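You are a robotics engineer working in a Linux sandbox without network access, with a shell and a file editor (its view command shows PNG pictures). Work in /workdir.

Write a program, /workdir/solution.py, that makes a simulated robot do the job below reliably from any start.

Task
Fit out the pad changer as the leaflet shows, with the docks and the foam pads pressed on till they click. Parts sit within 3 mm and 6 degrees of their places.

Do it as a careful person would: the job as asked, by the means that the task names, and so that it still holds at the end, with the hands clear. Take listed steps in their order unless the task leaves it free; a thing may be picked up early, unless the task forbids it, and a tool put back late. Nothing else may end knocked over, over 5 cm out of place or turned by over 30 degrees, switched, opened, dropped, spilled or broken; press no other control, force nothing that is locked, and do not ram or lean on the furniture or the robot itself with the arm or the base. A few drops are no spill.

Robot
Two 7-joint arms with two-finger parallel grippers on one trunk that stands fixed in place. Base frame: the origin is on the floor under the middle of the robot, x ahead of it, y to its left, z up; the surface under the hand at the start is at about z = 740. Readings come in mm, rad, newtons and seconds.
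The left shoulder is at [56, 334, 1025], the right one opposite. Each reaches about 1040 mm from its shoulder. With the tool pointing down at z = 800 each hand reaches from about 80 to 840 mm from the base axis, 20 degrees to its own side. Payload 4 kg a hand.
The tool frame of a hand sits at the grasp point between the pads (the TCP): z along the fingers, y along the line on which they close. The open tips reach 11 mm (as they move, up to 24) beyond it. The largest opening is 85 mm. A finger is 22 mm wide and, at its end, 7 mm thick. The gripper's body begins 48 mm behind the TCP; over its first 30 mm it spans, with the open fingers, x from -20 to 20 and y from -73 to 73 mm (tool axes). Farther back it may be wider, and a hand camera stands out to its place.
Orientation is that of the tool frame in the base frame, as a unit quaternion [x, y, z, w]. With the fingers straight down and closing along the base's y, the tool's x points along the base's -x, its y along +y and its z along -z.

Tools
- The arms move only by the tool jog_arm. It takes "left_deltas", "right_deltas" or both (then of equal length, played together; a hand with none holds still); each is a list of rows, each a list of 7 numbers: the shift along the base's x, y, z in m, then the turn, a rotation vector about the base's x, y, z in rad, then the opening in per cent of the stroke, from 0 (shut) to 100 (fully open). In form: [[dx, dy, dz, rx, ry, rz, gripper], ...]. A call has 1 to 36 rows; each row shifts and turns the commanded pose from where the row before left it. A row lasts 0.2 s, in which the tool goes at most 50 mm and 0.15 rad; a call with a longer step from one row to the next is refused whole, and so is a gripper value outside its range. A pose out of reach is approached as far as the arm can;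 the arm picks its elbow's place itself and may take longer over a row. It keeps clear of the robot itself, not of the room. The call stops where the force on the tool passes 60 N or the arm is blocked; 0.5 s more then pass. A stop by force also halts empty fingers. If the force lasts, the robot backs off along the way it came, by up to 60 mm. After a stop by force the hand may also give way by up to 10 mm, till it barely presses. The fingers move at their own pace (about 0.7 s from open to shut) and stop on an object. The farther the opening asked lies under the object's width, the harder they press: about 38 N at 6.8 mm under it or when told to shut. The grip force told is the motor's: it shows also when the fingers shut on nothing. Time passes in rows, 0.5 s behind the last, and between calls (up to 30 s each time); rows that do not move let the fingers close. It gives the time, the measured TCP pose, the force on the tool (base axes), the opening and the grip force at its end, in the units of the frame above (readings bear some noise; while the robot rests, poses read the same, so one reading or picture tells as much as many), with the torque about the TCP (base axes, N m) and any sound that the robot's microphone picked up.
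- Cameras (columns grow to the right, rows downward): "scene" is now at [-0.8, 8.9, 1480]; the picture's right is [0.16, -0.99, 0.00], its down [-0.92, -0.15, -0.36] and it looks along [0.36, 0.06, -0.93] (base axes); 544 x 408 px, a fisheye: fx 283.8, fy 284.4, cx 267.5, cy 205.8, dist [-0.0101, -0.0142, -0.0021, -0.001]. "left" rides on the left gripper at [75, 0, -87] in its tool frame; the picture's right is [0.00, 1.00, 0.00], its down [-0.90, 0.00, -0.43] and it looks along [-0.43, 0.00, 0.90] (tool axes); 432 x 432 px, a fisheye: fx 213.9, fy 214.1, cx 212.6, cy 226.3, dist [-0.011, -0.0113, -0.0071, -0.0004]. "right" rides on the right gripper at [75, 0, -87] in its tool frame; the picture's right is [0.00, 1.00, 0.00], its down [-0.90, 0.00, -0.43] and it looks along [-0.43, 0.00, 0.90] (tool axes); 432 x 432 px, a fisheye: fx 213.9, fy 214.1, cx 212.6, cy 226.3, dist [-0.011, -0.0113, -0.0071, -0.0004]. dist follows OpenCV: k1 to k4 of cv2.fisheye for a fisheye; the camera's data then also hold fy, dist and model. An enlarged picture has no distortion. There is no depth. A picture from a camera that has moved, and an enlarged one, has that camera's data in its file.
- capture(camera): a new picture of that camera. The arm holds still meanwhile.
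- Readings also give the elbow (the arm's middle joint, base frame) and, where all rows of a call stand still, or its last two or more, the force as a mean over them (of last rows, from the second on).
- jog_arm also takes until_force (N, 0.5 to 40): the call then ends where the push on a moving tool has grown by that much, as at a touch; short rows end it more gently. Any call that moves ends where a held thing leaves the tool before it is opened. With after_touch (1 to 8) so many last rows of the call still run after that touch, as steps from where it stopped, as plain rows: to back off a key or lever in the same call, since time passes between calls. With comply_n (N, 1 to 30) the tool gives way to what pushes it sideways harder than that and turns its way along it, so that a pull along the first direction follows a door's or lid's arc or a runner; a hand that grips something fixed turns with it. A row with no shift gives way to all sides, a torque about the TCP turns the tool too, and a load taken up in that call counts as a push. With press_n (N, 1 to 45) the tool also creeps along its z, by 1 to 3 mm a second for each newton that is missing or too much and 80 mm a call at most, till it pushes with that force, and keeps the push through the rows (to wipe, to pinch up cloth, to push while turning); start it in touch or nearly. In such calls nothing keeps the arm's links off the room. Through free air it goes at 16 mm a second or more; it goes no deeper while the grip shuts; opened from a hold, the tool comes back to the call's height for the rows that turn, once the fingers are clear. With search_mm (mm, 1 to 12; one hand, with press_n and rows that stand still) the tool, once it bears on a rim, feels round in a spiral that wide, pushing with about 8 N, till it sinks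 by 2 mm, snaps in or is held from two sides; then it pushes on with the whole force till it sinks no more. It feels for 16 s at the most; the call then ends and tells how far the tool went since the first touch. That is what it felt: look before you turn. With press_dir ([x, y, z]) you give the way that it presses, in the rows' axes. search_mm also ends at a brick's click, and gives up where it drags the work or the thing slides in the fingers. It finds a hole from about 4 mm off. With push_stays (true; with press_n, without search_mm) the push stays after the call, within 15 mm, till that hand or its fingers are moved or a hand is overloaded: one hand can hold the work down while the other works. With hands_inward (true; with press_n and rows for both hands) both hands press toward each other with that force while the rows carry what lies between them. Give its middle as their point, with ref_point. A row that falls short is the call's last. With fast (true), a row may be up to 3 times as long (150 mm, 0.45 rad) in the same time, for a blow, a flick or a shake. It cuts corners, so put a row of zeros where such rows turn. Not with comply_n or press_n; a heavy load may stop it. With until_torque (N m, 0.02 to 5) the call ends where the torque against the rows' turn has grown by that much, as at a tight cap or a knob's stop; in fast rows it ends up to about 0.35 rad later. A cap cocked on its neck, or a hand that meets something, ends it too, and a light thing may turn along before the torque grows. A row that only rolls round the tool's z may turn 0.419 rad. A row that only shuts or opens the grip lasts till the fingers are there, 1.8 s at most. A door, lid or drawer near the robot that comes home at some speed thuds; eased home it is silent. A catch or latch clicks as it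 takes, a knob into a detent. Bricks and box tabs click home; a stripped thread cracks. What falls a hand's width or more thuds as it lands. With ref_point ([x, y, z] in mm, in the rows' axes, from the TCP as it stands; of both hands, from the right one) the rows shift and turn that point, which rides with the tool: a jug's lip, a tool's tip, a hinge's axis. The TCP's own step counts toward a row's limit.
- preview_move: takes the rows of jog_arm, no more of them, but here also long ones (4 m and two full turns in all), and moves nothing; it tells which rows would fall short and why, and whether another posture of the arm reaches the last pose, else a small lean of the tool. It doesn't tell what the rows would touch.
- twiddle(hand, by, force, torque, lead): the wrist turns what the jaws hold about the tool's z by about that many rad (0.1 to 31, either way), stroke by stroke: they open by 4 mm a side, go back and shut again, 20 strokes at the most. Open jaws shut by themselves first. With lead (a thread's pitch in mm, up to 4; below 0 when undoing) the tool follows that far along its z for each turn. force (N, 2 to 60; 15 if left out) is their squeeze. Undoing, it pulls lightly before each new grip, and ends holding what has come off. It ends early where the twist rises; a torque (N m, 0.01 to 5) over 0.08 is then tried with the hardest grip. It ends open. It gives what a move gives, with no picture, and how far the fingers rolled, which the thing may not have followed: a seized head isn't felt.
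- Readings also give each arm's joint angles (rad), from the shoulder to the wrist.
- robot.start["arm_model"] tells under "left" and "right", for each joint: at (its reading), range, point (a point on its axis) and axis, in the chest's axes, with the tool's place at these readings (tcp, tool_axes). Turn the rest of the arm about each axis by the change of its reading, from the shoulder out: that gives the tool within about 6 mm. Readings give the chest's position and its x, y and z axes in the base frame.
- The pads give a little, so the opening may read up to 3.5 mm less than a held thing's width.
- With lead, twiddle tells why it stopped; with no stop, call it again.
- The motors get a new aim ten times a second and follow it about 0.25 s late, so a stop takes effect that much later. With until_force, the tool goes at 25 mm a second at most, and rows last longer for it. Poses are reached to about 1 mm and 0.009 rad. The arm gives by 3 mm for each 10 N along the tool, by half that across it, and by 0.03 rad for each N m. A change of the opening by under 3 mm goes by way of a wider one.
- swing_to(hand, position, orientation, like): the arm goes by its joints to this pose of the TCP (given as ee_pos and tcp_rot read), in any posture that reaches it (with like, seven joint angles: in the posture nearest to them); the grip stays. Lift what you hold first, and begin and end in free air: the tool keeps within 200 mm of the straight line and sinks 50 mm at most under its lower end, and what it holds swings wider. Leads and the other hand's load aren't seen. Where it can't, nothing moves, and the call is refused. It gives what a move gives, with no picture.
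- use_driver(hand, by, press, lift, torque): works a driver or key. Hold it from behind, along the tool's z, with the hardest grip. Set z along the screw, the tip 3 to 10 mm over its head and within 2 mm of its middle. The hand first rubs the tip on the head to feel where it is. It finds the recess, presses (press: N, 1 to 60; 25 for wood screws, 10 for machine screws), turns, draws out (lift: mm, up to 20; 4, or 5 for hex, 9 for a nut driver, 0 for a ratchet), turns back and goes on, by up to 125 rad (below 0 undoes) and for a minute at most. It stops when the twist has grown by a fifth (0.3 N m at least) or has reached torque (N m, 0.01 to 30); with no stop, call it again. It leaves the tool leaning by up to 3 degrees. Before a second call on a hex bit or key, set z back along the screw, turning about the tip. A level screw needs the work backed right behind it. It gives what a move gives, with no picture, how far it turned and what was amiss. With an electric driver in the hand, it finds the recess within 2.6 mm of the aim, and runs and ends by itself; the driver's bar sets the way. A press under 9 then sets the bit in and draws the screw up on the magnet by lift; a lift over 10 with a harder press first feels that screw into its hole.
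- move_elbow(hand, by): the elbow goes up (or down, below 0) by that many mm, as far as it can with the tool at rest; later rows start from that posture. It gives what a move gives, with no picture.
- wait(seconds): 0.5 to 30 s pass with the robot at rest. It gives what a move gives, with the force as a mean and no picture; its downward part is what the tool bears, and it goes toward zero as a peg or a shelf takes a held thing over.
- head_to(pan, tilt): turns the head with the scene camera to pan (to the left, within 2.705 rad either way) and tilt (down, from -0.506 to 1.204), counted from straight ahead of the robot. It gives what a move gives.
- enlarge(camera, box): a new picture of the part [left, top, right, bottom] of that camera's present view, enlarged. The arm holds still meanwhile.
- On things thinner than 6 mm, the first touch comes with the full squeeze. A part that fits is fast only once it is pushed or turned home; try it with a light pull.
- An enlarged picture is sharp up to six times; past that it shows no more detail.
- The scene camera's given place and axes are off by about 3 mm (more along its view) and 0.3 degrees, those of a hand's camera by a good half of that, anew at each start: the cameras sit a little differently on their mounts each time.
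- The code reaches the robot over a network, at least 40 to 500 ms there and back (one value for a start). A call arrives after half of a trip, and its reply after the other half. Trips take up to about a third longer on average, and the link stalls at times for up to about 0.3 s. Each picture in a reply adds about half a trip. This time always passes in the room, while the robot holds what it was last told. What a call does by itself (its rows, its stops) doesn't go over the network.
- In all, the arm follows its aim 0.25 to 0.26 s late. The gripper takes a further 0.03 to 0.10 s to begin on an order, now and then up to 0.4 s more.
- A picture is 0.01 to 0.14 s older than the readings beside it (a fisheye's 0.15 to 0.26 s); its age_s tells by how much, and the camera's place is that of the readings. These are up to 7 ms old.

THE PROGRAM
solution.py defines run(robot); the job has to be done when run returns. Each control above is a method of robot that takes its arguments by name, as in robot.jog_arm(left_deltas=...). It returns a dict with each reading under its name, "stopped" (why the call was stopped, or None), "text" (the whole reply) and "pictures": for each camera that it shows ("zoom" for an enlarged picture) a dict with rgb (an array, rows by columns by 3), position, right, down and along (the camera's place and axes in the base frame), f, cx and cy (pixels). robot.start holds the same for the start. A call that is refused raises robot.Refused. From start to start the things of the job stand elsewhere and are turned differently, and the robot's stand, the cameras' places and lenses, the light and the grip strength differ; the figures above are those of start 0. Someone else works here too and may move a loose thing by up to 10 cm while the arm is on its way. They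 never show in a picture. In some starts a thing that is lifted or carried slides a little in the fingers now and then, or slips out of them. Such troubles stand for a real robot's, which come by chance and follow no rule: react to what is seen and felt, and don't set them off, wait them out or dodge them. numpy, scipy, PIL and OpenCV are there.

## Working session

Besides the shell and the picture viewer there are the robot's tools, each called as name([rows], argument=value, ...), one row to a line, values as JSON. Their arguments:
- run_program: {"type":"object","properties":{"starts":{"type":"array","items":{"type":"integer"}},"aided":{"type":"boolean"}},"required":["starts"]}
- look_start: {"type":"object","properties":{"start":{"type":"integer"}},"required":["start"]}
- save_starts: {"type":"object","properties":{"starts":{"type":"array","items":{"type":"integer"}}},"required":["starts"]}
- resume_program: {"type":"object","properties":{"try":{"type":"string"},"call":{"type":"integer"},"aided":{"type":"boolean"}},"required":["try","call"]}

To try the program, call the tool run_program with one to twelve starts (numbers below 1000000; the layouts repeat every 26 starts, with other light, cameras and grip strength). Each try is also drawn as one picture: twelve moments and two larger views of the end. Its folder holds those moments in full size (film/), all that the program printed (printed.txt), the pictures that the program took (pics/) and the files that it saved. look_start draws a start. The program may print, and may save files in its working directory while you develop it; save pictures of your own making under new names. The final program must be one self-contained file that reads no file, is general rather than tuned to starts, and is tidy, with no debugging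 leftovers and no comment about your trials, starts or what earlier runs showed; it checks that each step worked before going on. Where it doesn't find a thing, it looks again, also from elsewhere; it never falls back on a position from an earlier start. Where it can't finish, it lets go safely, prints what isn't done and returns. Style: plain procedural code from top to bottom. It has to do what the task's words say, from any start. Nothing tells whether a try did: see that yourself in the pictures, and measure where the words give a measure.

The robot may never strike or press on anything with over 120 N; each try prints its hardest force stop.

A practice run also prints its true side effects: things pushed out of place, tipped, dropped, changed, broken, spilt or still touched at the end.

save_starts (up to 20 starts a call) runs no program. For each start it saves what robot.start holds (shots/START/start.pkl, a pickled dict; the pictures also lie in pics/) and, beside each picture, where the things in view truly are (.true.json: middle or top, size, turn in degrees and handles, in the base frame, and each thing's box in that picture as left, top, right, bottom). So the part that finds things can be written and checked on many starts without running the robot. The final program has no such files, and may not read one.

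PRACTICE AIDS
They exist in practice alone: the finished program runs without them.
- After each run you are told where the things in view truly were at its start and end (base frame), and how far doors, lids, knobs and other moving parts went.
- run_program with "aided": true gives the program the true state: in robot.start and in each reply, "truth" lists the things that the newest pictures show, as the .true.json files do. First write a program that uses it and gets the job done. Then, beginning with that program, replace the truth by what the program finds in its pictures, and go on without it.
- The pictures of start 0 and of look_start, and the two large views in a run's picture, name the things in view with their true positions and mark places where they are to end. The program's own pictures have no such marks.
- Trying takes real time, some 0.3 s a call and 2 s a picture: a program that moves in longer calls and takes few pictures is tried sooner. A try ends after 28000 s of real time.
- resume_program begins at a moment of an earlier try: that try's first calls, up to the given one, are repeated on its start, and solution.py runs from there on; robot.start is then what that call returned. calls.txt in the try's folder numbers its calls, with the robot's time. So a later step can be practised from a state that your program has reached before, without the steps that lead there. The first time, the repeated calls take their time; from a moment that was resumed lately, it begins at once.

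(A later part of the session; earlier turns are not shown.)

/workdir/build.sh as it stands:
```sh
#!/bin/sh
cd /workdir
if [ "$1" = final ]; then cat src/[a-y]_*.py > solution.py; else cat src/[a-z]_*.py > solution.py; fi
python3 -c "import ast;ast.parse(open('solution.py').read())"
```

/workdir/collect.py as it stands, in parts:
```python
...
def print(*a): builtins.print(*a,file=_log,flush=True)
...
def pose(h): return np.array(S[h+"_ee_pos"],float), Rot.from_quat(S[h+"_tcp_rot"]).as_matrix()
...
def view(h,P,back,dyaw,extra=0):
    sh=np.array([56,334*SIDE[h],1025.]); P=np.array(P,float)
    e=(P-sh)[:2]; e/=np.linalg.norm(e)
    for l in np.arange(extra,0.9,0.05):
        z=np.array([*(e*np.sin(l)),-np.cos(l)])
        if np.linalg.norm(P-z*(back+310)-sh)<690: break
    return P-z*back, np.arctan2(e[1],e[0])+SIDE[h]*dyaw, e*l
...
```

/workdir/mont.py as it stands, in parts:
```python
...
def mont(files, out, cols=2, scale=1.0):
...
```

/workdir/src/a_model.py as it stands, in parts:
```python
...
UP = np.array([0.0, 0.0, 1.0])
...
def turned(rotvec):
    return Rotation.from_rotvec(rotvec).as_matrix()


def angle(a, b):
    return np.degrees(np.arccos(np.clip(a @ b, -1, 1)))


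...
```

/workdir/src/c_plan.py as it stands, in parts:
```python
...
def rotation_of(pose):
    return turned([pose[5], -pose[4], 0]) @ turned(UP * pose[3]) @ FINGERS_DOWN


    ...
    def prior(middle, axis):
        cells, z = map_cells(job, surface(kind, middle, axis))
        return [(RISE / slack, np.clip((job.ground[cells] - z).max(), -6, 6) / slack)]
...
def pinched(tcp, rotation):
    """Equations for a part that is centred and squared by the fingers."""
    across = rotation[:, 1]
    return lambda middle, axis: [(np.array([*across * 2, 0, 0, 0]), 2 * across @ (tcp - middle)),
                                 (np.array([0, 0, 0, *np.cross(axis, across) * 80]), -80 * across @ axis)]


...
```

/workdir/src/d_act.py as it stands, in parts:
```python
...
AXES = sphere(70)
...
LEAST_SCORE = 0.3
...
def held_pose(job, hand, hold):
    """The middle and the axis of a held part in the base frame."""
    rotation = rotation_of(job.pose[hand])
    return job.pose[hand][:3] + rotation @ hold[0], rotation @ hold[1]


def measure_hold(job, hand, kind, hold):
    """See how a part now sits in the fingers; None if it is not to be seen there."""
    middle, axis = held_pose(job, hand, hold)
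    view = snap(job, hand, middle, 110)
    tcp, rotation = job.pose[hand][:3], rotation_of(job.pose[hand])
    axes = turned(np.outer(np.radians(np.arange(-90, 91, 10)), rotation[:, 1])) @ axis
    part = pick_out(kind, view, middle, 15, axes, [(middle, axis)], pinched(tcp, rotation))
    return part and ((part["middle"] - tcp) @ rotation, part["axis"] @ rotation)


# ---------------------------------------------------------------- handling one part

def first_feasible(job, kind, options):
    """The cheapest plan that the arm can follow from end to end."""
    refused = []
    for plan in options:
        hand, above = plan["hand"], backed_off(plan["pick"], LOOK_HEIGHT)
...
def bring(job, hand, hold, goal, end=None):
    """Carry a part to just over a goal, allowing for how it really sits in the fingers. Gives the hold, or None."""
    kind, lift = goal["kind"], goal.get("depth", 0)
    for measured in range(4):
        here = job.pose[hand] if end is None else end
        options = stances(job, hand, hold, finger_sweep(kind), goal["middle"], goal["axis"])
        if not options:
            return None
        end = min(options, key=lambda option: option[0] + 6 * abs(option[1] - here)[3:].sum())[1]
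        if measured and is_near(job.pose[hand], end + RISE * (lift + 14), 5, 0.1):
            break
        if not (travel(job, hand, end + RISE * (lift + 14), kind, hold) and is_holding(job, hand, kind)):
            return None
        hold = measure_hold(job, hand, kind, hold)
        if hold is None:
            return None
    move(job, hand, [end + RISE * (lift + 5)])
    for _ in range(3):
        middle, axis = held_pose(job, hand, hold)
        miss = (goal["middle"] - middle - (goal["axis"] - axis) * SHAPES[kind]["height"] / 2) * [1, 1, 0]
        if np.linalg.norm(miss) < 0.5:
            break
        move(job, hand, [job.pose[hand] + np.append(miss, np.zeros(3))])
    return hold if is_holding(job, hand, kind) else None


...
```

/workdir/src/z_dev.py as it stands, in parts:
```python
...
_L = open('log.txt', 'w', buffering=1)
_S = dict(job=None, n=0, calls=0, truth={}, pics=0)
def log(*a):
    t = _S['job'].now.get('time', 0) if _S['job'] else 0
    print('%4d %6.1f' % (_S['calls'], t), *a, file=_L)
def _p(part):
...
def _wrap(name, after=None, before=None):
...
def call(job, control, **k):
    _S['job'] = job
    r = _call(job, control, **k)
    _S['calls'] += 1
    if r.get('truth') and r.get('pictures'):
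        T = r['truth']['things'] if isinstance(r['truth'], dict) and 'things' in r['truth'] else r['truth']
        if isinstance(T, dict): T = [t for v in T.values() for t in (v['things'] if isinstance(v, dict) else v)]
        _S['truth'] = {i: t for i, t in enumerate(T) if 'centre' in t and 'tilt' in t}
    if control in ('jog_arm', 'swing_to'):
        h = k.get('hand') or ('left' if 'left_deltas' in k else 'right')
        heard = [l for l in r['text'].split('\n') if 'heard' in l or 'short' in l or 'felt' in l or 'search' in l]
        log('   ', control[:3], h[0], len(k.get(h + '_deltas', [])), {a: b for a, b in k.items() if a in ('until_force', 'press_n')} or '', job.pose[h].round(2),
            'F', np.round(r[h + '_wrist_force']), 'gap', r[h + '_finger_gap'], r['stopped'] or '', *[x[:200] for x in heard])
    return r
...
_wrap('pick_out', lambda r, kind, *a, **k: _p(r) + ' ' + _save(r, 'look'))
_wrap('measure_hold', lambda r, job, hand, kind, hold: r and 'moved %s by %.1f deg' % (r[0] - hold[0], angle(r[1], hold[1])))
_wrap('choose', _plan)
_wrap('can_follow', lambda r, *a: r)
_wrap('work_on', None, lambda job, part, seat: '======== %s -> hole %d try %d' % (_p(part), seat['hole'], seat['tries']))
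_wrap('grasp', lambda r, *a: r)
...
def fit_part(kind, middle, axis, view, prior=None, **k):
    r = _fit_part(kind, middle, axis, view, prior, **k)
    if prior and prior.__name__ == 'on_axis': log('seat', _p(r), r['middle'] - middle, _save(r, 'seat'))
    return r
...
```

```bash
cd /workdir; cut -c1-220 runs/011_start4/log.txt | sed -n 1,150p
```

```text
   1    1.9     jog l 6  [ 509.8  187.6 1119.5    0.     0.     0. ] F [-0. -1. -1.] gap 85.0 
   2    5.3     swi l 0  [ 269.7  340.  1150.1    1.5    0.    -0. ] F [-0. -0.  0.] gap 85.0 
   3    7.3     jog r 6  [ 496.7 -221.6 1120.2    0.     0.     0. ] F [-1.  0.  1.] gap 85.2 
   4   10.6     swi r 0  [ 269.8 -340.3 1149.8   -1.5    0.     0. ] F [ 0. -0.  1.] gap 85.2 
   7   11.9 fit_fixture < (0.0s) [646.62 -41.98 767.79  -0.01] fix [ 0. -0. -0.] [ 0.  0. -0.] share 0.61
   8   11.9 fit_fixture < (0.0s) [882.72  13.1  739.78  -0.01] fix [-0. -0. -0.] [ 0. -0.  0.] share 0.76
   9   19.6     jog l 17  [591.6  -59.7  905.8    0.04   0.37   0.12] F [-1.  0. -1.] gap 85.0 
  11   24.3     jog l 18  [639.8   16.1  906.3    1.43   0.05  -0.39] F [-0.  0.  0.] gap 85.0 
  13   28.8     jog l 17  [586.1   -3.5  899.5    2.93   0.42  -0.27] F [-0.  1.  1.] gap 85.0 
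  15   33.3     jog l 17  [ 270.7   338.3  1149.6     1.5     0.01    0.01] F [ 1. -0.  0.] gap 85.0 
  15   33.3 fit_fixture < (0.2s) [640.55 -44.78 767.74   0.  ] fix [ 1.33 -0.93 -0.55] [ 0.55  0.12 -0.4 ] share 0.86
  16   37.9     jog r 16  [602.5  -14.7  910.2   -0.14   0.26  -0.2 ] F [-0. -0. -0.] gap 85.2 
  18   42.5     jog r 18  [639.7  -95.1  908.    -1.54   0.     0.33] F [-1. -1.  0.] gap 85.2 
  20   47.0     jog r 17  [575.9  -76.3  899.7   -3.04   0.45   0.22] F [-0.  0. -0.] gap 85.2 
  22   51.7     jog r 18  [ 269.7 -340.6 1148.7   -1.5    0.     0. ] F [-0.  0. -0.] gap 85.2 
  22   51.7 fit_fixture < (0.2s) [640.33 -44.62 767.33   0.  ] fix [-0.33  0.72 -1.29] [-3.98 -1.14 -0.24] share 0.84
  26   51.7 fit_fixture < (0.2s) [640.33 -44.62 767.33   0.  ] fix [ 1.32  1.84 -5.28] [-3.01 -0.33 -7.1 ] share 0.61
  27   51.7 fit_fixture < (0.0s) [876.5   12.88 739.32   0.  ] fix [ 1.32  1.84 -5.28] [-3.01 -0.33 -7.1 ] share 0.82
  27   51.7 set_up < (5.9s) (np.True_, {'scene': array([0.79, 0.76, 0.77]), 'right': array([0.74, 0.77, 0.81]), 'left': array([0.68, 0.69, 0.74])}, array([876.5 ,  12.88, 739.32,   0.  ]))
  31   51.7 survey < (39.4s) filled 0 loose 12
          + large plate [548.1  48.1 760.1] t0 s0.83 err [ 1.1  0.1 -0.9] T0
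          + small plate [563.8 -89.9 770.1] t0 s0.80 err [ 1.8  0.1 -0.9] T0
          + green pad [ 663.  -299.   759.3] t0 s0.79 err [ 1.   1.  -0.7] T0
          + small plate [ 565.  -299.5  770.5] t2 s0.76 err [ 3.  -0.5 -0.5] T0
          + large plate [685.1 216.8 770.3] t2 s0.74 err [ 0.1  0.8 -0.7] T0
          + purple pad [ 643.5 -430.8  759.3] t0 s0.74 err [ 1.5  1.2 -0.7] T0
          + short dock [776.6 172.8 764.2] t0 s0.72 err [ 0.6  0.8 -0.8] T0
          + tall dock [722.4 344.  775.3] t0 s0.71 err [ 0.4  1.  -0.7] T0
          + blue pad [ 794.7 -250.6  759.3] t0 s0.70 err [ 0.7  1.4 -0.7] T0
          + tall dock [684.5 146.5 775.3] t0 s0.69 err [ 0.5  0.5 -0.7] T0
          + short dock [596.3 269.6 764.3] t0 s0.59 err [ 0.3  0.6 -0.7] T0
          + red pad [ 788.7 -146.9  759.9] t2 s0.45 err [-0.3  1.1 -0.1] T0
  31   51.7 work_on > ======== short dock [596.3 269.6 764.3] t0 s0.59 err [ 0.3  0.6 -0.7] T0 -> hole 0 try 1
  31   51.7 can_follow < (0.0s) True
  31   51.7 choose < (2.3s) left c5.3 slant -12 pick [593.87 266.9  790.73   0.79   0.15   0.16] end [645.81  52.06 796.81   0.79   0.15   0.15] 
  32   90.5     jog l 13  [594.   267.1  865.6    0.79   0.15   0.16] F [-0.  0.  0.] gap 40.1 
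  33   90.5 pick_out < (0.9s) short dock [597.2 270.4 763.2] t1 s0.79 err [ 1.2  1.4 -1.8] T0 #1
  33   90.5 can_follow < (0.0s) True
  33   90.5 choose < (2.2s) left c3.4 slant -12 pick [595.29 268.18 789.69   0.79   0.13   0.15] end [645.81  52.06 796.81   0.79   0.15   0.15] 
  34   95.8     jog l 4  [597.2  268.   864.6    0.79   0.13   0.15] F [ 0. -0.  0.] gap 40.1 
  35  100.1     jog l 18 {'until_force': 4} [595.1  268.1  790.3    0.79   0.13   0.14] F [ 0. -0. -0.] gap 40.1 
  36  101.4     jog l 1  [595.2  268.1  790.6    0.79   0.13   0.14] F [-0. -1.  0.] gap 27.9 
  36  101.4 grasp < (0.0s) True
  37  105.6     jog l 17  [645.2   51.3  821.9    0.78   0.15   0.15] F [-0. -0. -0.] gap 27.9 
  38  105.6 pick_out < (0.7s) short dock [648.1  54.  795.5] t0 s0.67 err [ 1.1  1.  -0.5] T1 #2
  38  105.6 measure_hold < (0.7s) moved [-0.65 -0.22  0.02] by 0.4 deg
  39  108.2     jog l 4  [646.2   51.2  813.8    0.79   0.15   0.15] F [ 1.  0. -1.] gap 27.9 
  40  109.7     jog l 4  [645.2   52.4  813.9    0.79   0.15   0.15] F [-0. -0. -0.] gap 27.9 
  41  111.2     jog l 4  [645.1   51.6  813.5    0.79   0.15   0.15] F [-0. -0.  0.] gap 27.9 
  41  111.2 bring < (0.8s) True
  42  113.3     jog l 8 {'until_force': 6} [646.9   52.8  796.7    0.79   0.15   0.16] F [3. 1. 0.] gap 27.9 stopped in row 7 (left hand): the force on the tool changed by as much as was asked; the commanded pose now lie
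  42  113.3 push_home < (0.0s) (np.True_, 'off', array([1.71, 1.21, 0.03]), 'click', True)
  43  114.4     jog l 1  [644.6   51.   796.5    0.79   0.15   0.15] F [ 0. -0.  0.] gap 39.9 
  44  116.4     jog l 6  [643.1   50.3  871.2    0.79   0.15   0.16] F [ 0. -0. -1.] gap 39.9 
  45  116.4 seat short dock [648.   54.6 770.8] t3 s0.71 err [ 0.   0.6 -0.2] T0 [-0.12  0.23  0.43] #3
  45  116.4 is_seated < (0.1s) True
  46  120.7     jog l 16  [ 271.3   341.6  1149.8     1.5     0.     -0.01] F [-0. -1. -0.] gap 39.9 
  50  120.7 survey < (0.3s) filled 1 loose 11
  50  120.7 work_on > ======== short dock [776.6 172.8 764.2] t0 s0.72 err [ 0.6  0.8 -0.8] T0 -> hole 2 try 1
  50  120.7 can_follow < (0.0s) True
  50  120.7 choose < (1.1s) left c6.7 slant 12 pick [773.01 173.49 790.61   2.88   0.22  -0.05] end [645.55 -75.97 796.81   2.62   0.18  -0.1 ] 
  51  127.8     jog l 17  [772.4  172.2  865.5    2.88   0.21  -0.05] F [-0.  0.  0.] gap 39.9 
  52  127.8 pick_out < (0.9s) short dock [775.6 172.8 764. ] t0 s0.80 err [-0.4  0.8 -1. ] T0 #4
  52  127.8 can_follow < (0.0s) True
  52  127.8 choose < (1.3s) left c4.7 slant 12 pick [772.14 173.52 790.44   2.88   0.21  -0.05] end [645.55 -75.97 796.81   2.62   0.18  -0.1 ] 
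  53  132.0     jog l 4  [772.2  172.3  865.3    2.88   0.21  -0.05] F [0. 0. 1.] gap 39.9 
  54  136.3     jog l 18 {'until_force': 4} [772.4  174.7  790.8    2.88   0.21  -0.05] F [-0.  0. -0.] gap 39.9 
  55  137.5     jog l 1  [772.4  174.6  791.1    2.88   0.21  -0.05] F [ 0. -0.  2.] gap 27.6 
  55  137.5 grasp < (0.0s) True
  56  142.0     jog l 19  [645.4  -76.1  821.     2.62   0.18  -0.1 ] F [-0.  0.  0.] gap 27.6 
  57  142.0 pick_out < (0.5s) short dock [647.8 -77.3 793.1] t0 s0.70 err [-1.2  0.7 -1.9] T1 #5
  57  142.0 measure_hold < (0.5s) moved [-0.8  -0.13  1.25] by 0.9 deg
  58  144.4     jog l 4  [646.8  -76.3  816.6    2.62   0.17  -0.1 ] F [-0. -0. -1.] gap 27.6 
  59  146.1     jog l 4  [645.8  -77.2  816.3    2.62   0.17  -0.1 ] F [0. 1. 1.] gap 27.6 
  60  147.6     jog l 4  [646.9  -76.8  815.7    2.62   0.17  -0.1 ] F [-0.  1. -0.] gap 27.6 
  61  149.1     jog l 4  [645.6  -76.9  815.7    2.62   0.17  -0.1 ] F [-1.  0.  0.] gap 27.6 
  61  149.1 bring < (0.6s) True
  62  151.2     jog l 8 {'until_force': 6} [644.8  -76.1  797.2    2.62   0.18  -0.1 ] F [-0.  1.  0.] gap 27.6 stopped in row 7 (left hand): the force on the tool changed by as much as was asked; the commanded pose now 
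  62  151.2 push_home < (0.0s) (np.True_, 'off', array([-1.31,  0.46, -1.02]), 'click', True)
  63  152.3     jog l 1  [644.9  -76.1  797.1    2.62   0.17  -0.1 ] F [ 0. -0. -0.] gap 40.3 
  64  154.2     jog l 6  [645.3  -76.7  873.4    2.62   0.17  -0.1 ] F [1. 0. 0.] gap 40.3 
  65  154.2 seat short dock [647.8 -77.4 770.2] t0 s0.82 err [-0.2  0.6 -0.8] T0 [-0.57  0.23 -0.1 ] #6
  65  154.2 is_seated < (0.1s) True
  66  158.8     jog l 17  [ 269.3  342.7 1149.4    1.5    0.    -0. ] F [-0. -0.  0.] gap 40.3 
  70  158.8 survey < (0.3s) filled 2 loose 10
  70  158.8 work_on > ======== tall dock [722.4 344.  775.3] t0 s0.71 err [ 0.4  1.  -0.7] T0 -> hole 1 try 1
  70  158.8 can_follow < (0.0s) True
  70  158.8 choose < (2.1s) left c2.8 slant 12 pick [721.06 345.77 791.89   2.09   0.12  -0.17] end [647.14  -9.66 797.92   2.1    0.11  -0.18] 
  71  166.4     jog l 15  [721.7  343.9  865.6    2.09   0.11  -0.17] F [-0. -1.  0.] gap 40.3 
  72  166.4 pick_out < (1.3s) tall dock [721.8 343.7 775.5] t0 s0.84 err [-0.2  0.7 -0.5] T0 #7
  72  166.4 can_follow < (0.0s) True
  72  166.4 choose < (2.4s) left c0.9 slant 12 pick [720.64 345.63 792.1    2.1    0.11  -0.18] end [647.14  -9.66 797.92   2.1    0.11  -0.18] 
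  73  172.1     jog l 4  [720.4  344.8  868.1    2.1    0.12  -0.18] F [-0. -1. -0.] gap 40.3 
  74  176.7     jog l 19 {'until_force': 4} [719.8  346.1  792.     2.1    0.11  -0.19] F [0. 0. 0.] gap 40.3 
  75  177.8     jog l 1  [719.9  346.1  792.2    2.1    0.11  -0.19] F [-0.  0.  0.] gap 28.0 
  75  177.8 grasp < (0.0s) True
  76  182.9     jog l 22  [647.    -9.3  823.7    2.1    0.11  -0.18] F [-1.  0. -1.] gap 28.0 
  77  182.9 pick_out < (0.6s) None 
  77  182.9 measure_hold < (0.6s) None
  77  182.9 bring < (0.6s) False
  77  182.9 set_down > 
  78  187.6     jog l 15  [455.1  -12.2  794.4    2.1    0.1   -0.18] F [-0. -0. -0.] gap 28.0 
  79  187.6 pick_out < (0.7s) None 
  79  187.6 measure_hold < (0.7s) None
  79  187.6 bring < (0.7s) False
  80  190.9     jog l 8  [455.   -14.9  836.2    2.1    0.11  -0.18] F [ 1. -0. -1.] gap 28.0 
  81  194.4     jog l 23 {'until_force': 3} [455.2  -15.3  782.1    2.1    0.11  -0.18] F [1. 0. 1.] gap 28.0 stopped in row 13 (left hand): the force on the tool changed by as much as was asked; the commanded pose now l
  82  195.5     jog l 1  [455.3  -14.4  781.9    2.1    0.11  -0.18] F [-0.  0.  1.] gap 40.0 
  83  197.4     jog l 6  [454.   -14.   856.6    2.1    0.11  -0.18] F [ 0. -0.  0.] gap 40.0 
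  84  201.2     jog l 15  [ 271.2  339.  1149.9    1.5   -0.     0. ] F [ 1. -0. -0.] gap 40.0 
  85  202.3     jog l 1  [ 271.2  338.9 1150.     1.5   -0.     0. ] F [ 1.  0. -0.] gap 40.0 
  86  206.5     swi l 0  [ 269.9  339.6 1150.4    1.5    0.     0. ] F [ 1. -1. -0.] gap 40.0 
  90  206.5 pick_out < (0.5s) None 
  90  206.5 survey < (10.5s) filled 2 loose 10
          + tall dock [457.2 -18.9 765.3] t0 s0.63 err [ 0.2 -0.9 -0.7] T0
  90  206.5 work_on > ======== tall dock [684.5 146.5 775.3] t0 s0.69 err [ 0.5  0.5 -0.7] T0 -> hole 1 try 2
  90  206.5 can_follow < (0.0s) True
  90  206.5 choose < (2.4s) left c2.8 slant 12 pick [683.27 148.36 791.88   2.1    0.11  -0.18] end [647.14  -9.66 797.92   2.1    0.11  -0.18] 
  91  224.7     jog l 15  [683.9  147.3  867.     2.09   0.11  -0.18] F [-1. -0.  1.] gap 40.0 
  92  224.7 pick_out < (0.9s) tall dock [684.1 147.  775.5] t0 s0.76 err [ 0.1  1.  -0.5] T0 #8
  92  224.7 can_follow < (0.0s) True
  92  224.7 choose < (3.3s) left c0.8 slant 12 pick [682.95 148.87 792.07   2.1    0.11  -0.18] end [647.14  -9.66 797.92   2.1    0.11  -0.18] 
  93  231.0     jog l 4  [682.1  149.5  866.7    2.09   0.11  -0.17] F [-0.  1.  0.] gap 40.0 
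  94  235.3     jog l 18 {'until_force': 4} [682.2  149.7  792.3    2.1    0.11  -0.18] F [-0.  1. -0.] gap 40.0 
  95  236.5     jog l 1  [682.3  149.6  792.6    2.1    0.11  -0.18] F [-1. -1. -0.] gap 27.4 
  95  236.5 grasp < (0.0s) True
  96  240.2     jog l 15  [648.9  -10.7  824.2    2.1    0.1   -0.18] F [-0. -0. -0.] gap 27.4 
  97  240.2 pick_out < (0.6s) None 
  97  240.2 measure_hold < (0.7s) None
  97  240.2 bring < (0.7s) False
  97  240.2 set_down > 
  98  245.4     jog l 17  [452.9  137.6  794.6    2.09   0.11  -0.17] F [ 1. -0. -0.] gap 27.4 
  99  245.4 pick_out < (0.6s) tall dock [454.6 135.5 776.3] t0 s0.46 err [-0.4  0.5 -1.7] T0 #9
  99  245.4 measure_hold < (0.7s) moved [ 0.18 -0.32  1.75] by 0.9 deg
 100  247.9     jog l 4  [453.4  136.9  788.6    2.1    0.11  -0.17] F [ 0. -0. -0.] gap 27.4 
 100  247.9 bring < (0.7s) True
 101  249.2     jog l 13 {'until_force': 3} [454.1  136.6  782.7    2.1    0.11  -0.17] F [ 1. -1. -0.] gap 27.4 stopped in row 3 (left hand): the force on the tool changed by as much as was asked; the commanded pose now
 102  250.4     jog l 1  [453.7  136.9  782.3    2.1    0.11  -0.17] F [-0. -1. -0.] gap 40.6 
 103  252.3     jog l 6  [453.   137.4  857.8    2.1    0.11  -0.17] F [-1. -0. -0.] gap 40.6 
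 104  255.5     jog l 12  [ 269.8   339.3  1149.7     1.5    -0.01    0.  ] F [-1.  1. -1.] gap 40.6 
 108  255.5 pick_out < (0.4s) None 
 108  255.5 survey < (13.0s) filled 2 loose 10
          + tall dock [455.3 133.3 765.3] t0 s0.64 err [ 0.3 -0.7 -0.7] T0
 108  255.5 work_on > ======== tall dock [455.3 133.3 765.3] t0 s0.64 err [ 0.3 -0.7 -0.7] T0 -> hole 1 try 3
 108  255.5 can_follow < (0.0s) True
 108  255.5 choose < (3.3s) right c2.8 slant 12 pick [455.01 130.97 781.89  -1.83   0.04   0.21] end [647.69 -13.78 797.92  -1.83   0.05   0.2 ] 
 109  277.3     jog r 16  [456.2  131.6  857.2   -1.83   0.04   0.21] F [-0. -1. -1.] gap 40.0 
 110  277.3 pick_out < (0.8s) tall dock [455.6 132.6 763.7] t0 s0.63 err [ 0.6 -1.4 -2.3] T0 #10
 110  277.3 can_follow < (0.0s) True
 110  277.3 choose < (3.7s) right c0.9 slant 12 pick [454.95 130.38 780.29  -1.83   0.06   0.21] end [647.69 -13.78 797.92  -1.83   0.05   0.2 ] 
```

```bash
cd /workdir; cat > pics_of.py <<'E'
import sys,glob,re,os
# map call number -> picture file
def table(run):
    out={};files=sorted(glob.glob(f'runs/{run}/pics/*_zoom.png'),key=lambda f:int(os.path.basename(f).split('_')[0]))
    calls=[int(l.split()[0]) for l in open(f'runs/{run}/calls.txt') if 'enlarge' in l]
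    return dict(zip(calls,files))
if __name__=='__main__':
    from mont import mont
    T=table(sys.argv[1]);fs=[T[int(c)] if c.isdigit() else glob.glob(f'runs/{sys.argv[1]}/fit_{int(c[1:]):03d}_*')[0] for c in sys.argv[4:]]
    mont(fs,'v/m.png',int(sys.argv[2]),float(sys.argv[3]))
E
head -40 runs/011_start4/calls.txt | tail -8; python3 pics_of.py 011_start4 3 1 77 79 97 f9 f2 f5
```

```text
33 90.5 s jog_arm
34 90.7 s enlarge
35 94.2 s preview_move
36 95.8 s jog_arm
37 100.1 s jog_arm
38 101.4 s jog_arm
39 105.6 s jog_arm
40 105.8 s enlargeTraceback (most recent call last):
  File "/workdir/pics_of.py", line 9, in <module>
    T=table(sys.argv[1]);fs=[T[int(c)] if c.isdigit() else glob.glob(f'runs/{sys.argv[1]}/fit_{int(c[1:]):03d}_*')[0] for c in sys.argv[4:]]
                             ~^^^^^^^^
KeyError: 79
```

View /workdir/v/m.png

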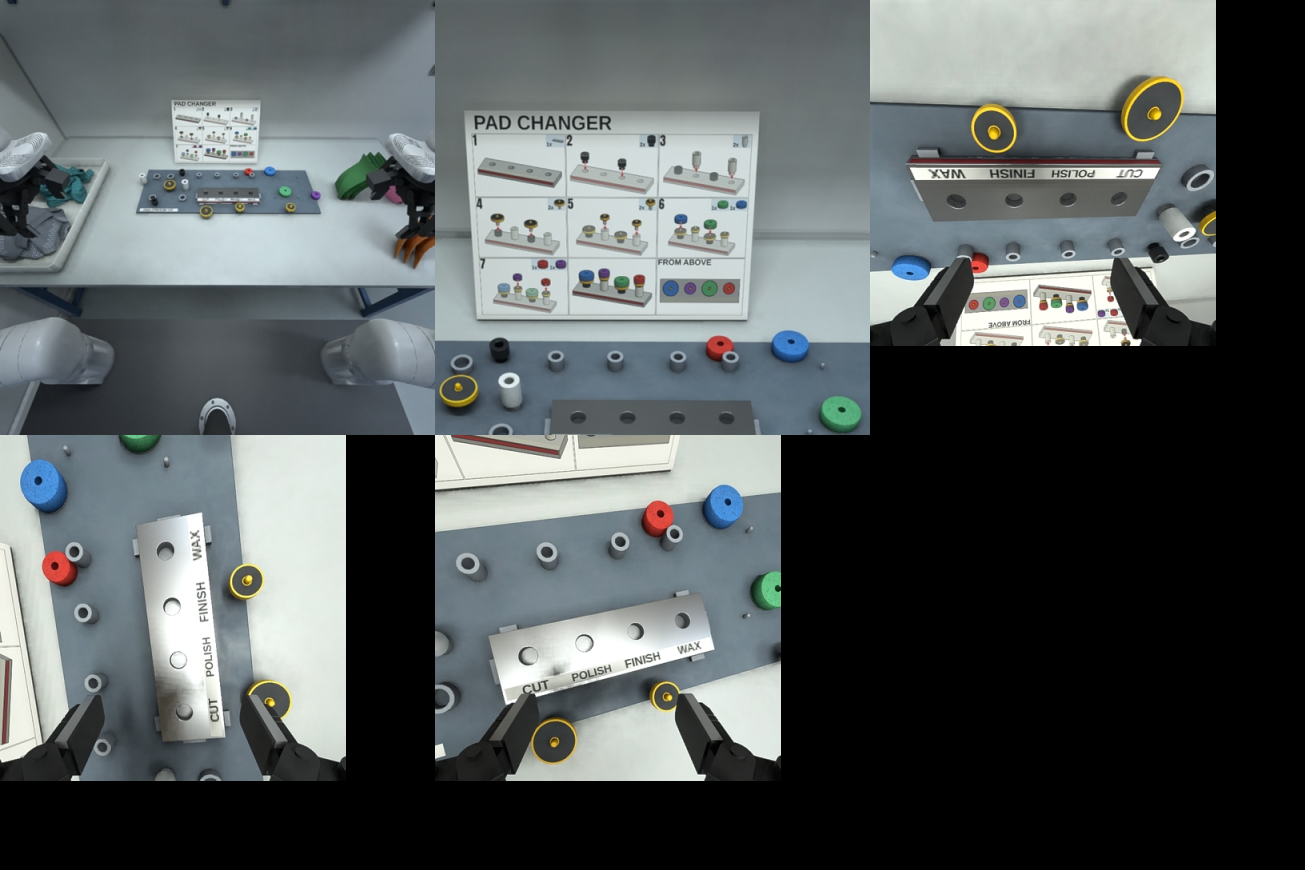

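```bash
cd /workdir; python3 - <<'E'
p='src/z_dev.py';s=open(p).read()
s=s.replace("_wrap('can_follow', lambda r, *a: r)\n","""_can_follow = can_follow
def can_follow(*a):
    r = _can_follow(*a); _S['calls'] += 1
    if not r: log('cannot follow')
    return r
_snap, _views, _pick_out = snap, {}, pick_out
def snap(job, camera, place, size):
    v = _snap(job, camera, place, size); v['call'] = _S['calls']
    _views[_S['calls']] = dict(camera=camera, fix=job.fix[camera], gain=job.gain[camera], fingers=v['fingers'], place=place, truth=list(_S['truth'].values()))
    _pickle.dump(_views, open('views.pkl', 'wb'))
    return v
def pick_out(kind, view, place, half, axes=AXES, expected=(), prior=None):
    _views[view['call']]['pick'] = (kind, place, half, axes, list(expected), prior and prior.__qualname__.split('.')[0])
    _pickle.dump(_views, open('views.pkl', 'wb'))
    return _pick_out(kind, view, place, half, axes, expected, prior)
""")
open(p,'w').write(s)
E
python3 pics_of.py 011_start4 3 1 83 85 105 f9 f2 f5 || (grep -n enlarge runs/011_start4/calls.txt | sed -n 25,45p)
```

```text
(no output)
```

View /workdir/v/m.png

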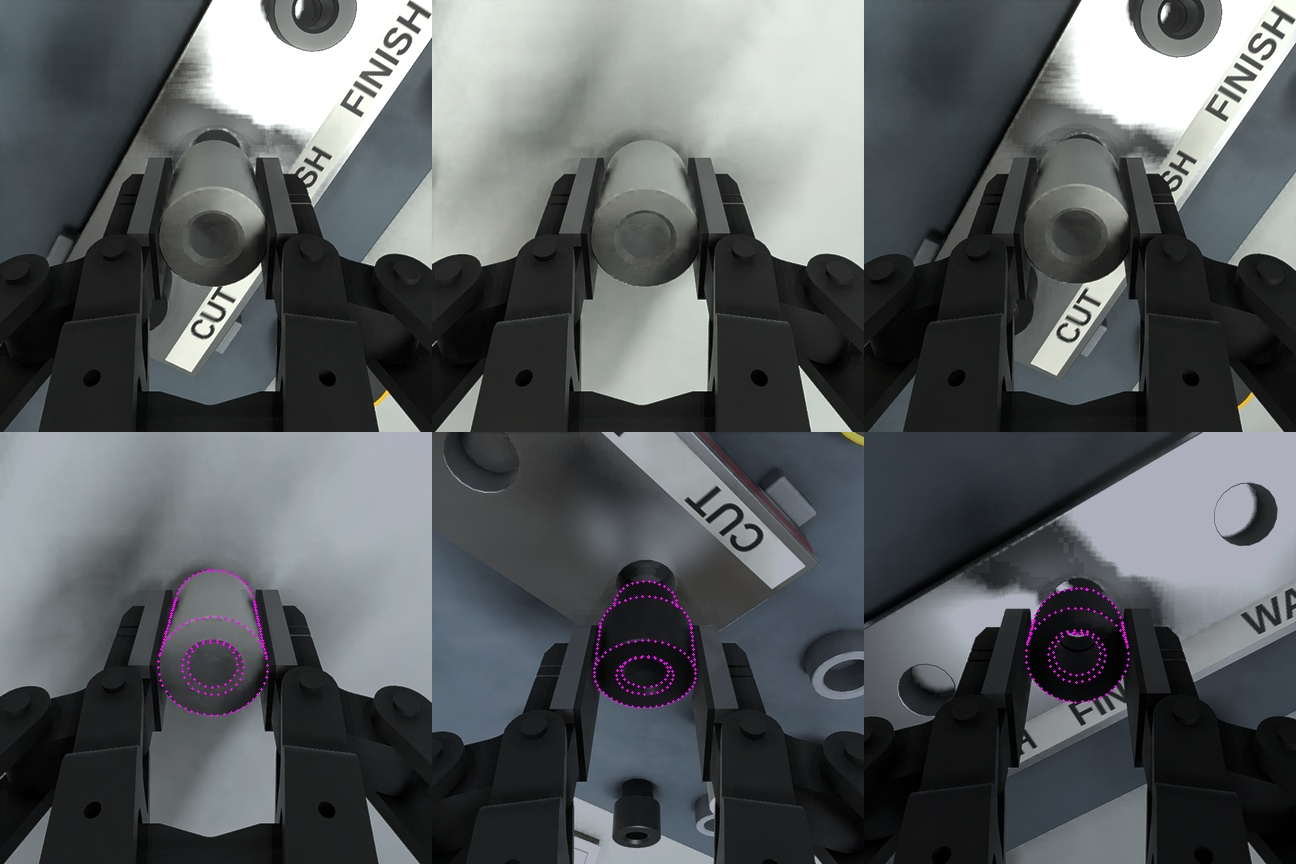

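```bash
cd /workdir; cut -c1-200 runs/011_start4/log.txt | sed -n '150,$p' | grep -v 'can_follow' | grep -E -n 'work_on|push_home|seat|grasp <|measure|STAGE|survey|  \+' | cut -c1-170 | head -90
```

```text
5: 113  289.4 grasp < (0.0s) True
8: 115  293.5 measure_hold < (1.1s) None
13: 117  299.1 measure_hold < (0.9s) None
21: 126  313.1 survey < (14.6s) filled 2 loose 10
22:          + tall dock [455.5 138.9 765.3] t0 s0.63 err [-0.5 -0.1 -0.7] T0
23: 126  313.1 work_on > ======== tall dock [455.5 138.9 765.3] t0 s0.63 err [-0.5 -0.1 -0.7] T0 -> hole 1 try 4
31: 131  350.7 grasp < (0.0s) True
34: 133  354.9 measure_hold < (1.1s) None
39: 135  360.5 measure_hold < (0.9s) None
47: 144  374.7 survey < (16.4s) filled 2 loose 10
48:          + tall dock [456.2 136.4 765.3] t0 s0.64 err [ 0.2 -0.6 -0.7] T0
49: 144  374.7 work_on > ======== tall dock [457.2 -18.9 765.3] t0 s0.63 err [ 0.2 -0.9 -0.7] T0 -> hole 3 try 1
57: 149  413.8 grasp < (0.0s) True
60: 151  418.2 measure_hold < (1.8s) None
65: 153  424.4 measure_hold < (0.6s) None
74: 162  437.1 survey < (15.8s) filled 2 loose 10
75:          + tall dock [455.7 -14.3 765.3] t1 s0.62 err [-0.3 -0.3 -0.7] T0
76: 162  437.1 work_on > ======== tall dock [455.7 -14.3 765.3] t1 s0.62 err [-0.3 -0.3 -0.7] T0 -> hole 3 try 2
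84: 167  474.5 grasp < (0.0s) True
87: 169  478.8 measure_hold < (0.7s) None
92: 171  484.0 measure_hold < (0.7s) None
101: 180  496.8 survey < (17.3s) filled 2 loose 10
102:          + tall dock [454.6 -16.9 765.5] t1 s0.61 err [-0.4 -0.9 -0.5] T0
103: 180  496.8 work_on > ======== tall dock [454.6 -16.9 765.5] t1 s0.61 err [-0.4 -0.9 -0.5] T0 -> hole 3 try 3
111: 185  538.2 grasp < (0.0s) True
114: 187  542.6 measure_hold < (0.8s) None
119: 189  547.8 measure_hold < (0.8s) None
128: 198  560.8 survey < (18.7s) filled 2 loose 10
129:          + tall dock [456.7 -16.3 765.4] t1 s0.61 err [ 0.7 -0.3 -0.6] T0
130: 198  560.8 work_on > ======== tall dock [456.7 -16.3 765.4] t1 s0.61 err [ 0.7 -0.3 -0.6] T0 -> hole 3 try 4
138: 203  604.2 grasp < (0.0s) True
141: 205  608.5 measure_hold < (0.9s) moved [ 0.46  0.58 -1.16] by 0.0 deg
148: 210  617.7 push_home < (0.0s) (np.True_, 'off', array([ 0.17, -1.03, -0.19]), 'click', True)
151: 213  620.8 seat tall dock [ 648.5 -144.1  781. ] t0 s0.70 err [ 0.5 -0.1 -1. ] T0 [ 0.01 -0.5  -0.29] #17
152: 213  620.8 is_seated < (0.1s) True
154: 218  625.0 survey < (0.4s) filled 3 loose 9
155: 218  625.0 work_on > ======== tall dock [456.2 136.4 765.3] t0 s0.64 err [ 0.2 -0.6 -0.7] T0 -> hole 1 try 5
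163: 223  651.3 grasp < (0.0s) True
166: 225  655.5 measure_hold < (1.4s) None
171: 227  660.9 measure_hold < (1.1s) None
179: 236  674.9 survey < (17.8s) filled 3 loose 9
180:          + tall dock [457.1 -13.  765.3] t0 s0.64 err [ 0.1  0.  -0.7] T0
181: 236  674.9 work_on > ======== tall dock [457.1 -13.  765.3] t0 s0.64 err [ 0.1  0.  -0.7] T0 -> hole 1 try 6
189: 241  717.4 grasp < (0.0s) True
192: 243  721.3 measure_hold < (0.8s) None
197: 245  726.3 measure_hold < (1.7s) moved [ -7.92   0.18 -12.07] by 129.9 deg
205: 254  740.1 survey < (18.8s) filled 3 loose 9
206:          + tall dock [457.  -13.8 765.3] t0 s0.61 err [-0.  -0.8 -0.7] T0
207: 254  740.1 work_on > ======== tall dock [457.  -13.8 765.3] t0 s0.61 err [-0.  -0.8 -0.7] T0 -> hole 1 try 7
215: 259  783.4 grasp < (0.0s) True
218: 261  787.4 measure_hold < (1.7s) None
223: 263  793.2 measure_hold < (1.4s) moved [-8.21  0.12 -9.89] by 126.8 deg
231: 272  806.8 survey < (18.4s) filled 3 loose 9
232:          + tall dock [455.8 -12.3 765.4] t1 s0.60 err [-0.2 -0.3 -0.6] T0
233: 272  806.8 work_on > ======== tall dock [455.8 -12.3 765.4] t1 s0.60 err [-0.2 -0.3 -0.6] T0 -> hole 1 try 8
241: 277  850.2 grasp < (0.0s) True
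244: 279  854.2 measure_hold < (1.7s) None
249: 281  860.0 measure_hold < (0.9s) moved [0.82 0.16 1.09] by 0.9 deg
258: 291  872.2 survey < (17.3s) filled 3 loose 9
259:          + tall dock [456.2 -15.2 765.3] t1 s0.61 err [ 0.2 -0.2 -0.7] T0
260: 291  872.2 work_on > ======== tall dock [456.2 -15.2 765.3] t1 s0.61 err [ 0.2 -0.2 -0.7] T0 -> hole 1 try 9
268: 296  914.2 grasp < (0.0s) True
271: 298  918.2 measure_hold < (0.8s) None
276: 300  923.1 measure_hold < (0.8s) moved [-0.27  0.63  1.53] by 0.4 deg
287: 312  938.4 survey < (17.3s) filled 3 loose 9
288:          + tall dock [455.7 -14.9 765.3] t1 s0.60 err [-0.3 -0.9 -0.7] T0
289: 312  938.4 work_on > ======== tall dock [455.7 -14.9 765.3] t1 s0.60 err [-0.3 -0.9 -0.7] T0 -> hole 1 try 10
297: 317  980.5 grasp < (0.0s) True
300: 319  984.5 measure_hold < (1.2s) None
305: 321  989.7 measure_hold < (1.6s) moved [ -2.03   0.58 -17.92] by 65.5 deg
313: 330 1003.4 survey < (16.8s) filled 3 loose 9
314:          + tall dock [456.5 -13.7 765.4] t1 s0.60 err [ 0.5 -0.7 -0.6] T0
315: 330 1003.4 work_on > ======== tall dock [456.5 -13.7 765.4] t1 s0.60 err [ 0.5 -0.7 -0.6] T0 -> hole 1 try 11
323: 335 1044.7 grasp < (0.0s) True
326: 337 1048.6 measure_hold < (1.7s) None
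331: 339 1054.4 measure_hold < (1.3s) moved [-1.44  0.27  3.64] by 0.5 deg
334: 341 1058.8 measure_hold < (1.7s) moved [ -0.43   0.2  -22.39] by 59.4 deg
342: 350 1071.9 survey < (17.1s) filled 3 loose 9
343:          + tall dock [457.2 -14.7 765.3] t0 s0.60 err [ 0.2 -0.7 -0.7] T0
344: 350 1071.9 work_on > ======== tall dock [457.2 -14.7 765.3] t0 s0.60 err [ 0.2 -0.7 -0.7] T0 -> hole 1 try 12
352: 355 1113.6 grasp < (0.0s) True
355: 357 1117.6 measure_hold < (1.8s) None
360: 359 1123.5 measure_hold < (1.2s) moved [ -3.58   0.65 -16.24] by 55.5 deg
363: 361 1128.7 measure_hold < (1.1s) moved [-12.47  -0.57  17.58] by 86.0 deg
366: 363 1135.1 measure_hold < (0.7s) moved [-0.65  0.43  1.16] by 2.5 deg
376: 374 1153.8 survey < (17.3s) filled 3 loose 9
377:          + tall dock [456.6 -30.4 753.6] t88 s0.85 err [ 0.6 -0.4 -0.4] T90
```

```bash
cd /workdir; grep -m2 'stopped in row' runs/011_start4/log.txt | cut -c100-600; python3 - <<'E'
p='src/d_act.py';s=open(p).read()
old=s[s.index('def measure_hold('):s.index('# ---------------------------------------------------------------- handling one part')]
new='''def measure_hold(job, hand, kind, hold):
    """See how a part now sits in the fingers. It takes clear evidence to believe in a big change."""
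    middle, axis = held_pose(job, hand, hold)
    view = snap(job, hand, middle, 110)
    if kind == "tall dock":
        view["rgb"] *= 2.5  # The hand's shadow turns its white to grey.
    tcp, rotation = job.pose[hand][:3], rotation_of(job.pose[hand])
    axes = turned(np.outer(np.radians(np.arange(-90, 91, 10)), rotation[:, 1])) @ axis
    prior = pinched(tcp, rotation)
    fits = [fit_part(kind, middle - UP * slip, axis, view, prior) for slip in (0, 3, 6)]
    fits += filter(None, [pick_out(kind, view, middle, 15, axes, prior=prior)])
    part = max(fits, key=lambda fit: fit["score"] - min(np.linalg.norm(fit["middle"] - middle) / 100 + angle(fit["axis"], axis) / 200, 0.2))
    return ((part["middle"] - tcp) @ rotation, part["axis"] @ rotation) if part["score"] > LEAST_SCORE else hold


'''
s=s.replace(old,new)
s=s.replace('''        hold = measure_hold(job, hand, kind, hold)
        if hold is None:
            return None
''','''        hold = measure_hold(job, hand, kind, hold)
''')
open(p,'w').write(s)
p='src/z_dev.py';s=open(p).read()
s=s.replace("""_wrap('measure_hold', lambda r, job, hand, kind, hold: r and 'moved %s by %.1f deg' % (r[0] - hold[0], angle(r[1], hold[1])))""",
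"""def _held(r, job, hand, kind, hold):
    m, a = held_pose(job, hand, r); _views[_S['calls']]['hold'] = (kind, hold)
    _pickle.dump(_views, open('views.pkl', 'wb'))
    return 'UNSEEN' if r is hold else 'moved %s by %.1f deg  %s' % (r[0] - hold[0], angle(r[1], hold[1]), _p(dict(kind=kind, middle=m, axis=a)))
_wrap('measure_hold', _held)""")
s=s.replace("""        heard = [""","""        if control == 'swing_to': _S['cmd' + h] = np.array(k['position'], float)
        elif r['stopped']: _S['cmd' + h] = None
        elif _S.get('cmd' + h) is not None: _S['cmd' + h] = _S['cmd' + h] + np.array(k[h + '_deltas'])[:, :3].sum(0) * 1000
        if _S.get('cmd' + h) is not None: print(h, len(k.get(h + '_deltas', [])), *job.pose[h].round(2), *(job.pose[h][:3] - _S['cmd' + h]).round(2), file=_C)
        heard = [""")
s=s.replace("_S = dict(","_C = open('cmd.txt', 'w', buffering=1)\n_S = dict(")
s=s.replace("r['stopped'] or '',","(r['stopped'] or '').replace('the force on the tool changed by as much as was asked; the commanded pose now', '..'),")
open(p,'w').write(s)
E
./build.sh
```

```text
 gap 27.9 stopped in row 7 (left hand): the force on the tool changed by as much as was asked; the commanded pose now lies on the row's line, as far along as the tool got heard: snap
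0.] gap 27.6 stopped in row 7 (left hand): the force on the tool changed by as much as was asked; the commanded pose now lies on the row's line, as far along as the tool got heard: snap
```

run_program(starts=[4,3,6,10], aided=true)

```text
start 4: the program ran to its end; ended at 1262 s after 252 calls; force stops 0; side effects: none; picture: runs/012_start4/film.png
truly, at the start (base frame, mm): large backing plate middle [685.0, 216.0, 771.0], turned 123.0 degrees; small backing plate middle [562.0, -90.0, 771.0], turned -85.0 degrees; large backing plate middle [547.0, 48.0, 761.0], turned 147.0 degrees; small backing plate middle [562.0, -299.0, 771.0], turned 30.0 degrees; short dock middle [596.0, 269.0, 765.0], turned -179.0 degrees; blue spot pad middle [794.0, -252.0, 760.0], turned -16.0 degrees; tall dock middle [722.0, 343.0, 776.0], turned 75.0 degrees; purple spot pad middle [642.0, -432.0, 760.0], turned -119.0 degrees; short dock middle [776.0, 172.0, 765.0], turned -29.0 degrees; green spot pad middle [662.0, -300.0, 760.0], turned -124.0 degrees; tall dock middle [684.0, 146.0, 776.0], turned 86.0 degrees; red spot pad middle [789.0, -148.0, 760.0], turned 40.0 degrees; pad changer base middle [640.0, -45.0, 759.0], turned -90.0 degrees; pad changer kit board middle [685.0, -45.0, 756.0], turned -90.0 degrees
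truly, at the end (base frame, mm): large backing plate middle [685.0, 216.0, 771.0], turned 123.0 degrees; small backing plate middle [562.0, -90.0, 771.0], turned -85.0 degrees; large backing plate middle [547.0, 48.0, 761.0], turned 147.0 degrees; small backing plate middle [562.0, -299.0, 771.0], turned 30.0 degrees; short dock middle [648.0, 54.0, 771.0], turned -179.0 degrees; blue spot pad middle [794.0, -252.0, 760.0], turned -16.0 degrees; tall dock middle [648.0, -12.0, 782.0], turned 85.0 degrees; purple spot pad middle [642.0, -432.0, 760.0], turned -119.0 degrees; short dock middle [648.0, -78.0, 771.0], turned -44.0 degrees; green spot pad middle [662.0, -300.0, 760.0], turned -124.0 degrees; tall dock middle [454.0, -16.0, 754.0], turned 29.0 degrees; red spot pad middle [789.0, -148.0, 760.0], turned 40.0 degrees
Not done: tall dock at hole 4, large plate at hole 1, large plate at hole 3, small plate at hole 2, small plate at hole 4, blue pad at hole 1, green pad at hole 3, purple pad at hole 2, red pad at hole 4

start 3: the program ran to its end; ended at 1089 s after 212 calls; force stops 0; side effects: none; picture: runs/012_start3/film.png
truly, at the start (base frame, mm): large backing plate middle [674.0, -72.0, 771.0], turned 21.0 degrees; small backing plate middle [682.0, -189.0, 771.0], turned -179.0 degrees; large backing plate middle [588.0, 304.0, 761.0], turned -121.0 degrees; small backing plate middle [517.0, 118.0, 771.0], turned 98.0 degrees; short dock middle [627.0, 117.0, 765.0], turned -105.0 degrees; blue spot pad middle [703.0, -509.0, 755.0], turned -147.0 degrees; tall dock middle [477.0, 45.0, 766.0], turned -128.0 degrees; purple spot pad middle [747.0, -288.0, 760.0], turned -92.0 degrees; short dock middle [723.0,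 109.0, 765.0], turned -167.0 degrees; green spot pad middle [486.0, -294.0, 756.0], turned -113.0 degrees; tall dock middle [792.0, 209.0, 754.0], turned 104.0 degrees; red spot pad middle [771.0, -141.0, 758.0], turned 169.0 degrees; pad changer base middle [590.0, -95.0, 759.0], turned -90.0 degrees; pad changer kit board middle [635.0, -95.0, 756.0], turned -90.0 degrees
truly, at the end (base frame, mm): large backing plate middle [674.0, -72.0, 771.0], turned 21.0 degrees; small backing plate middle [682.0, -189.0, 771.0], turned -179.0 degrees; large backing plate middle [588.0, 304.0, 761.0], turned -121.0 degrees; small backing plate middle [517.0, 118.0, 771.0], turned 98.0 degrees; short dock middle [598.0, 4.0, 771.0], turned -104.0 degrees; blue spot pad middle [703.0, -509.0, 755.0], turned -147.0 degrees; tall dock middle [598.0, -62.0, 782.0], turned -128.0 degrees; purple spot pad middle [747.0, -288.0, 760.0], turned -92.0 degrees; short dock middle [598.0, -128.0, 771.0], turned -167.0 degrees; green spot pad middle [486.0, -294.0, 756.0], turned -113.0 degrees; tall dock middle [405.0, -65.0, 754.0], turned -45.0 degrees; red spot pad middle [771.0, -141.0, 758.0], turned 169.0 degrees
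Not done: tall dock at hole 4, large plate at hole 1, large plate at hole 3, small plate at hole 2, small plate at hole 4, blue pad at hole 1, green pad at hole 3, purple pad at hole 2, red pad at hole 4

start 6: the program ran to its end; ended at 1788 s after 526 calls; force stops 0; side effects: none; picture: runs/012_start6/film.png
truly, at the start (base frame, mm): large backing plate middle [641.0, 253.0, 771.0], turned -39.0 degrees; small backing plate middle [678.0, 3.0, 768.0], turned -40.0 degrees; large backing plate middle [729.0, 328.0, 761.0], turned -147.0 degrees; small backing plate middle [783.0, -350.0, 761.0], turned -7.0 degrees; short dock middle [473.0, 283.0, 754.0], turned 86.0 degrees; blue spot pad middle [648.0, -362.0, 760.0], turned 36.0 degrees; tall dock middle [483.0, 52.0, 766.0], turned -113.0 degrees; purple spot pad middle [614.0, -501.0, 755.0], turned -121.0 degrees; short dock middle [559.0, 159.0, 765.0], turned 143.0 degrees; green spot pad middle [523.0, -454.0, 760.0], turned 143.0 degrees; tall dock middle [678.0, 129.0, 776.0], turned 46.0 degrees; red spot pad middle [770.0, -482.0, 758.0], turned 113.0 degrees; pad changer base middle [590.0, -95.0, 759.0], turned -90.0 degrees; pad changer kit board middle [635.0, -95.0, 756.0], turned -90.0 degrees; pad changer leaflet middle [892.0, -66.0, 873.0], turned -92.0 degrees
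truly, at the end (base frame, mm): large backing plate middle [598.0, -128.0, 787.0], turned -39.0 degrees; small backing plate middle [598.0, -193.0, 809.0], turned -26.0 degrees; large backing plate middle [598.0, 4.0, 787.0], turned -162.0 degrees; small backing plate middle [598.0, -61.0, 809.0], turned 67.0 degrees; short dock middle [598.0, 4.0, 771.0], turned 2.0 degrees; blue spot pad middle [598.0, 4.0, 810.0], turned 37.0 degrees; tall dock middle [598.0, -194.0, 782.0], turned -112.0 degrees; purple spot pad middle [598.0, -61.0, 832.0], turned -91.0 degrees; short dock middle [598.0, -128.0, 771.0], turned 144.0 degrees; green spot pad middle [598.0, -128.0, 810.0], turned 128.0 degrees; tall dock middle [598.0, -62.0, 782.0], turned 47.0 degrees; red spot pad middle [598.0, -193.0, 832.0], turned -139.0 degrees
Not done: tall dock at hole 4, small plate at hole 4, red pad at hole 4

start 10: the program ran to its end; ended at 1013 s after 356 calls; force stops 0; side effects: none; picture: runs/012_start10/film.png
truly, at the start (base frame, mm): large backing plate middle [732.0, 270.0, 771.0], turned 59.0 degrees; small backing plate middle [598.0, -265.0, 771.0], turned 79.0 degrees; large backing plate middle [564.0, 485.0, 771.0], turned -135.0 degrees; small backing plate middle [478.0, 127.0, 761.0], turned 95.0 degrees; short dock middle [453.0, 67.0, 754.0], turned -88.0 degrees; blue spot pad middle [757.0, 182.0, 760.0], turned 10.0 degrees; tall dock middle [761.0, 366.0, 776.0], turned 93.0 degrees; purple spot pad middle [801.0, -157.0, 750.0], turned -132.0 degrees; short dock middle [671.0, 482.0, 765.0], turned -173.0 degrees; green spot pad middle [757.0, -305.0, 756.0], turned -104.0 degrees; tall dock middle [513.0, 317.0, 776.0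], turned -44.0 degrees; red spot pad middle [725.0, -40.0, 760.0], turned 58.0 degrees; pad changer base middle [590.0, 105.0, 759.0], turned -90.0 degrees; pad changer kit board middle [635.0, 105.0, 756.0], turned -90.0 degrees
truly, at the end (base frame, mm): large backing plate middle [598.0, 72.0, 787.0], turned 58.0 degrees; small backing plate middle [598.0, 6.0, 809.0], turned 80.0 degrees; large backing plate middle [598.0, 204.0, 787.0], turned -136.0 degrees; small backing plate middle [598.0, 138.0, 809.0], turned 96.0 degrees; short dock middle [598.0, 72.0, 771.0], turned -170.0 degrees; blue spot pad middle [598.0, 204.0, 810.0], turned -35.0 degrees; tall dock middle [598.0, 138.0, 782.0], turned 48.0 degrees; purple spot pad middle [598.0, 138.0, 832.0], turned -111.0 degrees; green spot pad middle [598.0, 72.0, 810.0], turned -89.0 degrees; tall dock middle [598.0, 6.0, 782.0], turned -45.0 degrees; red spot pad middle [598.0, 6.0, 832.0], turned 43.0 degrees
Not done: tall dock at hole 4, small plate at hole 4, red pad at hole 4
```

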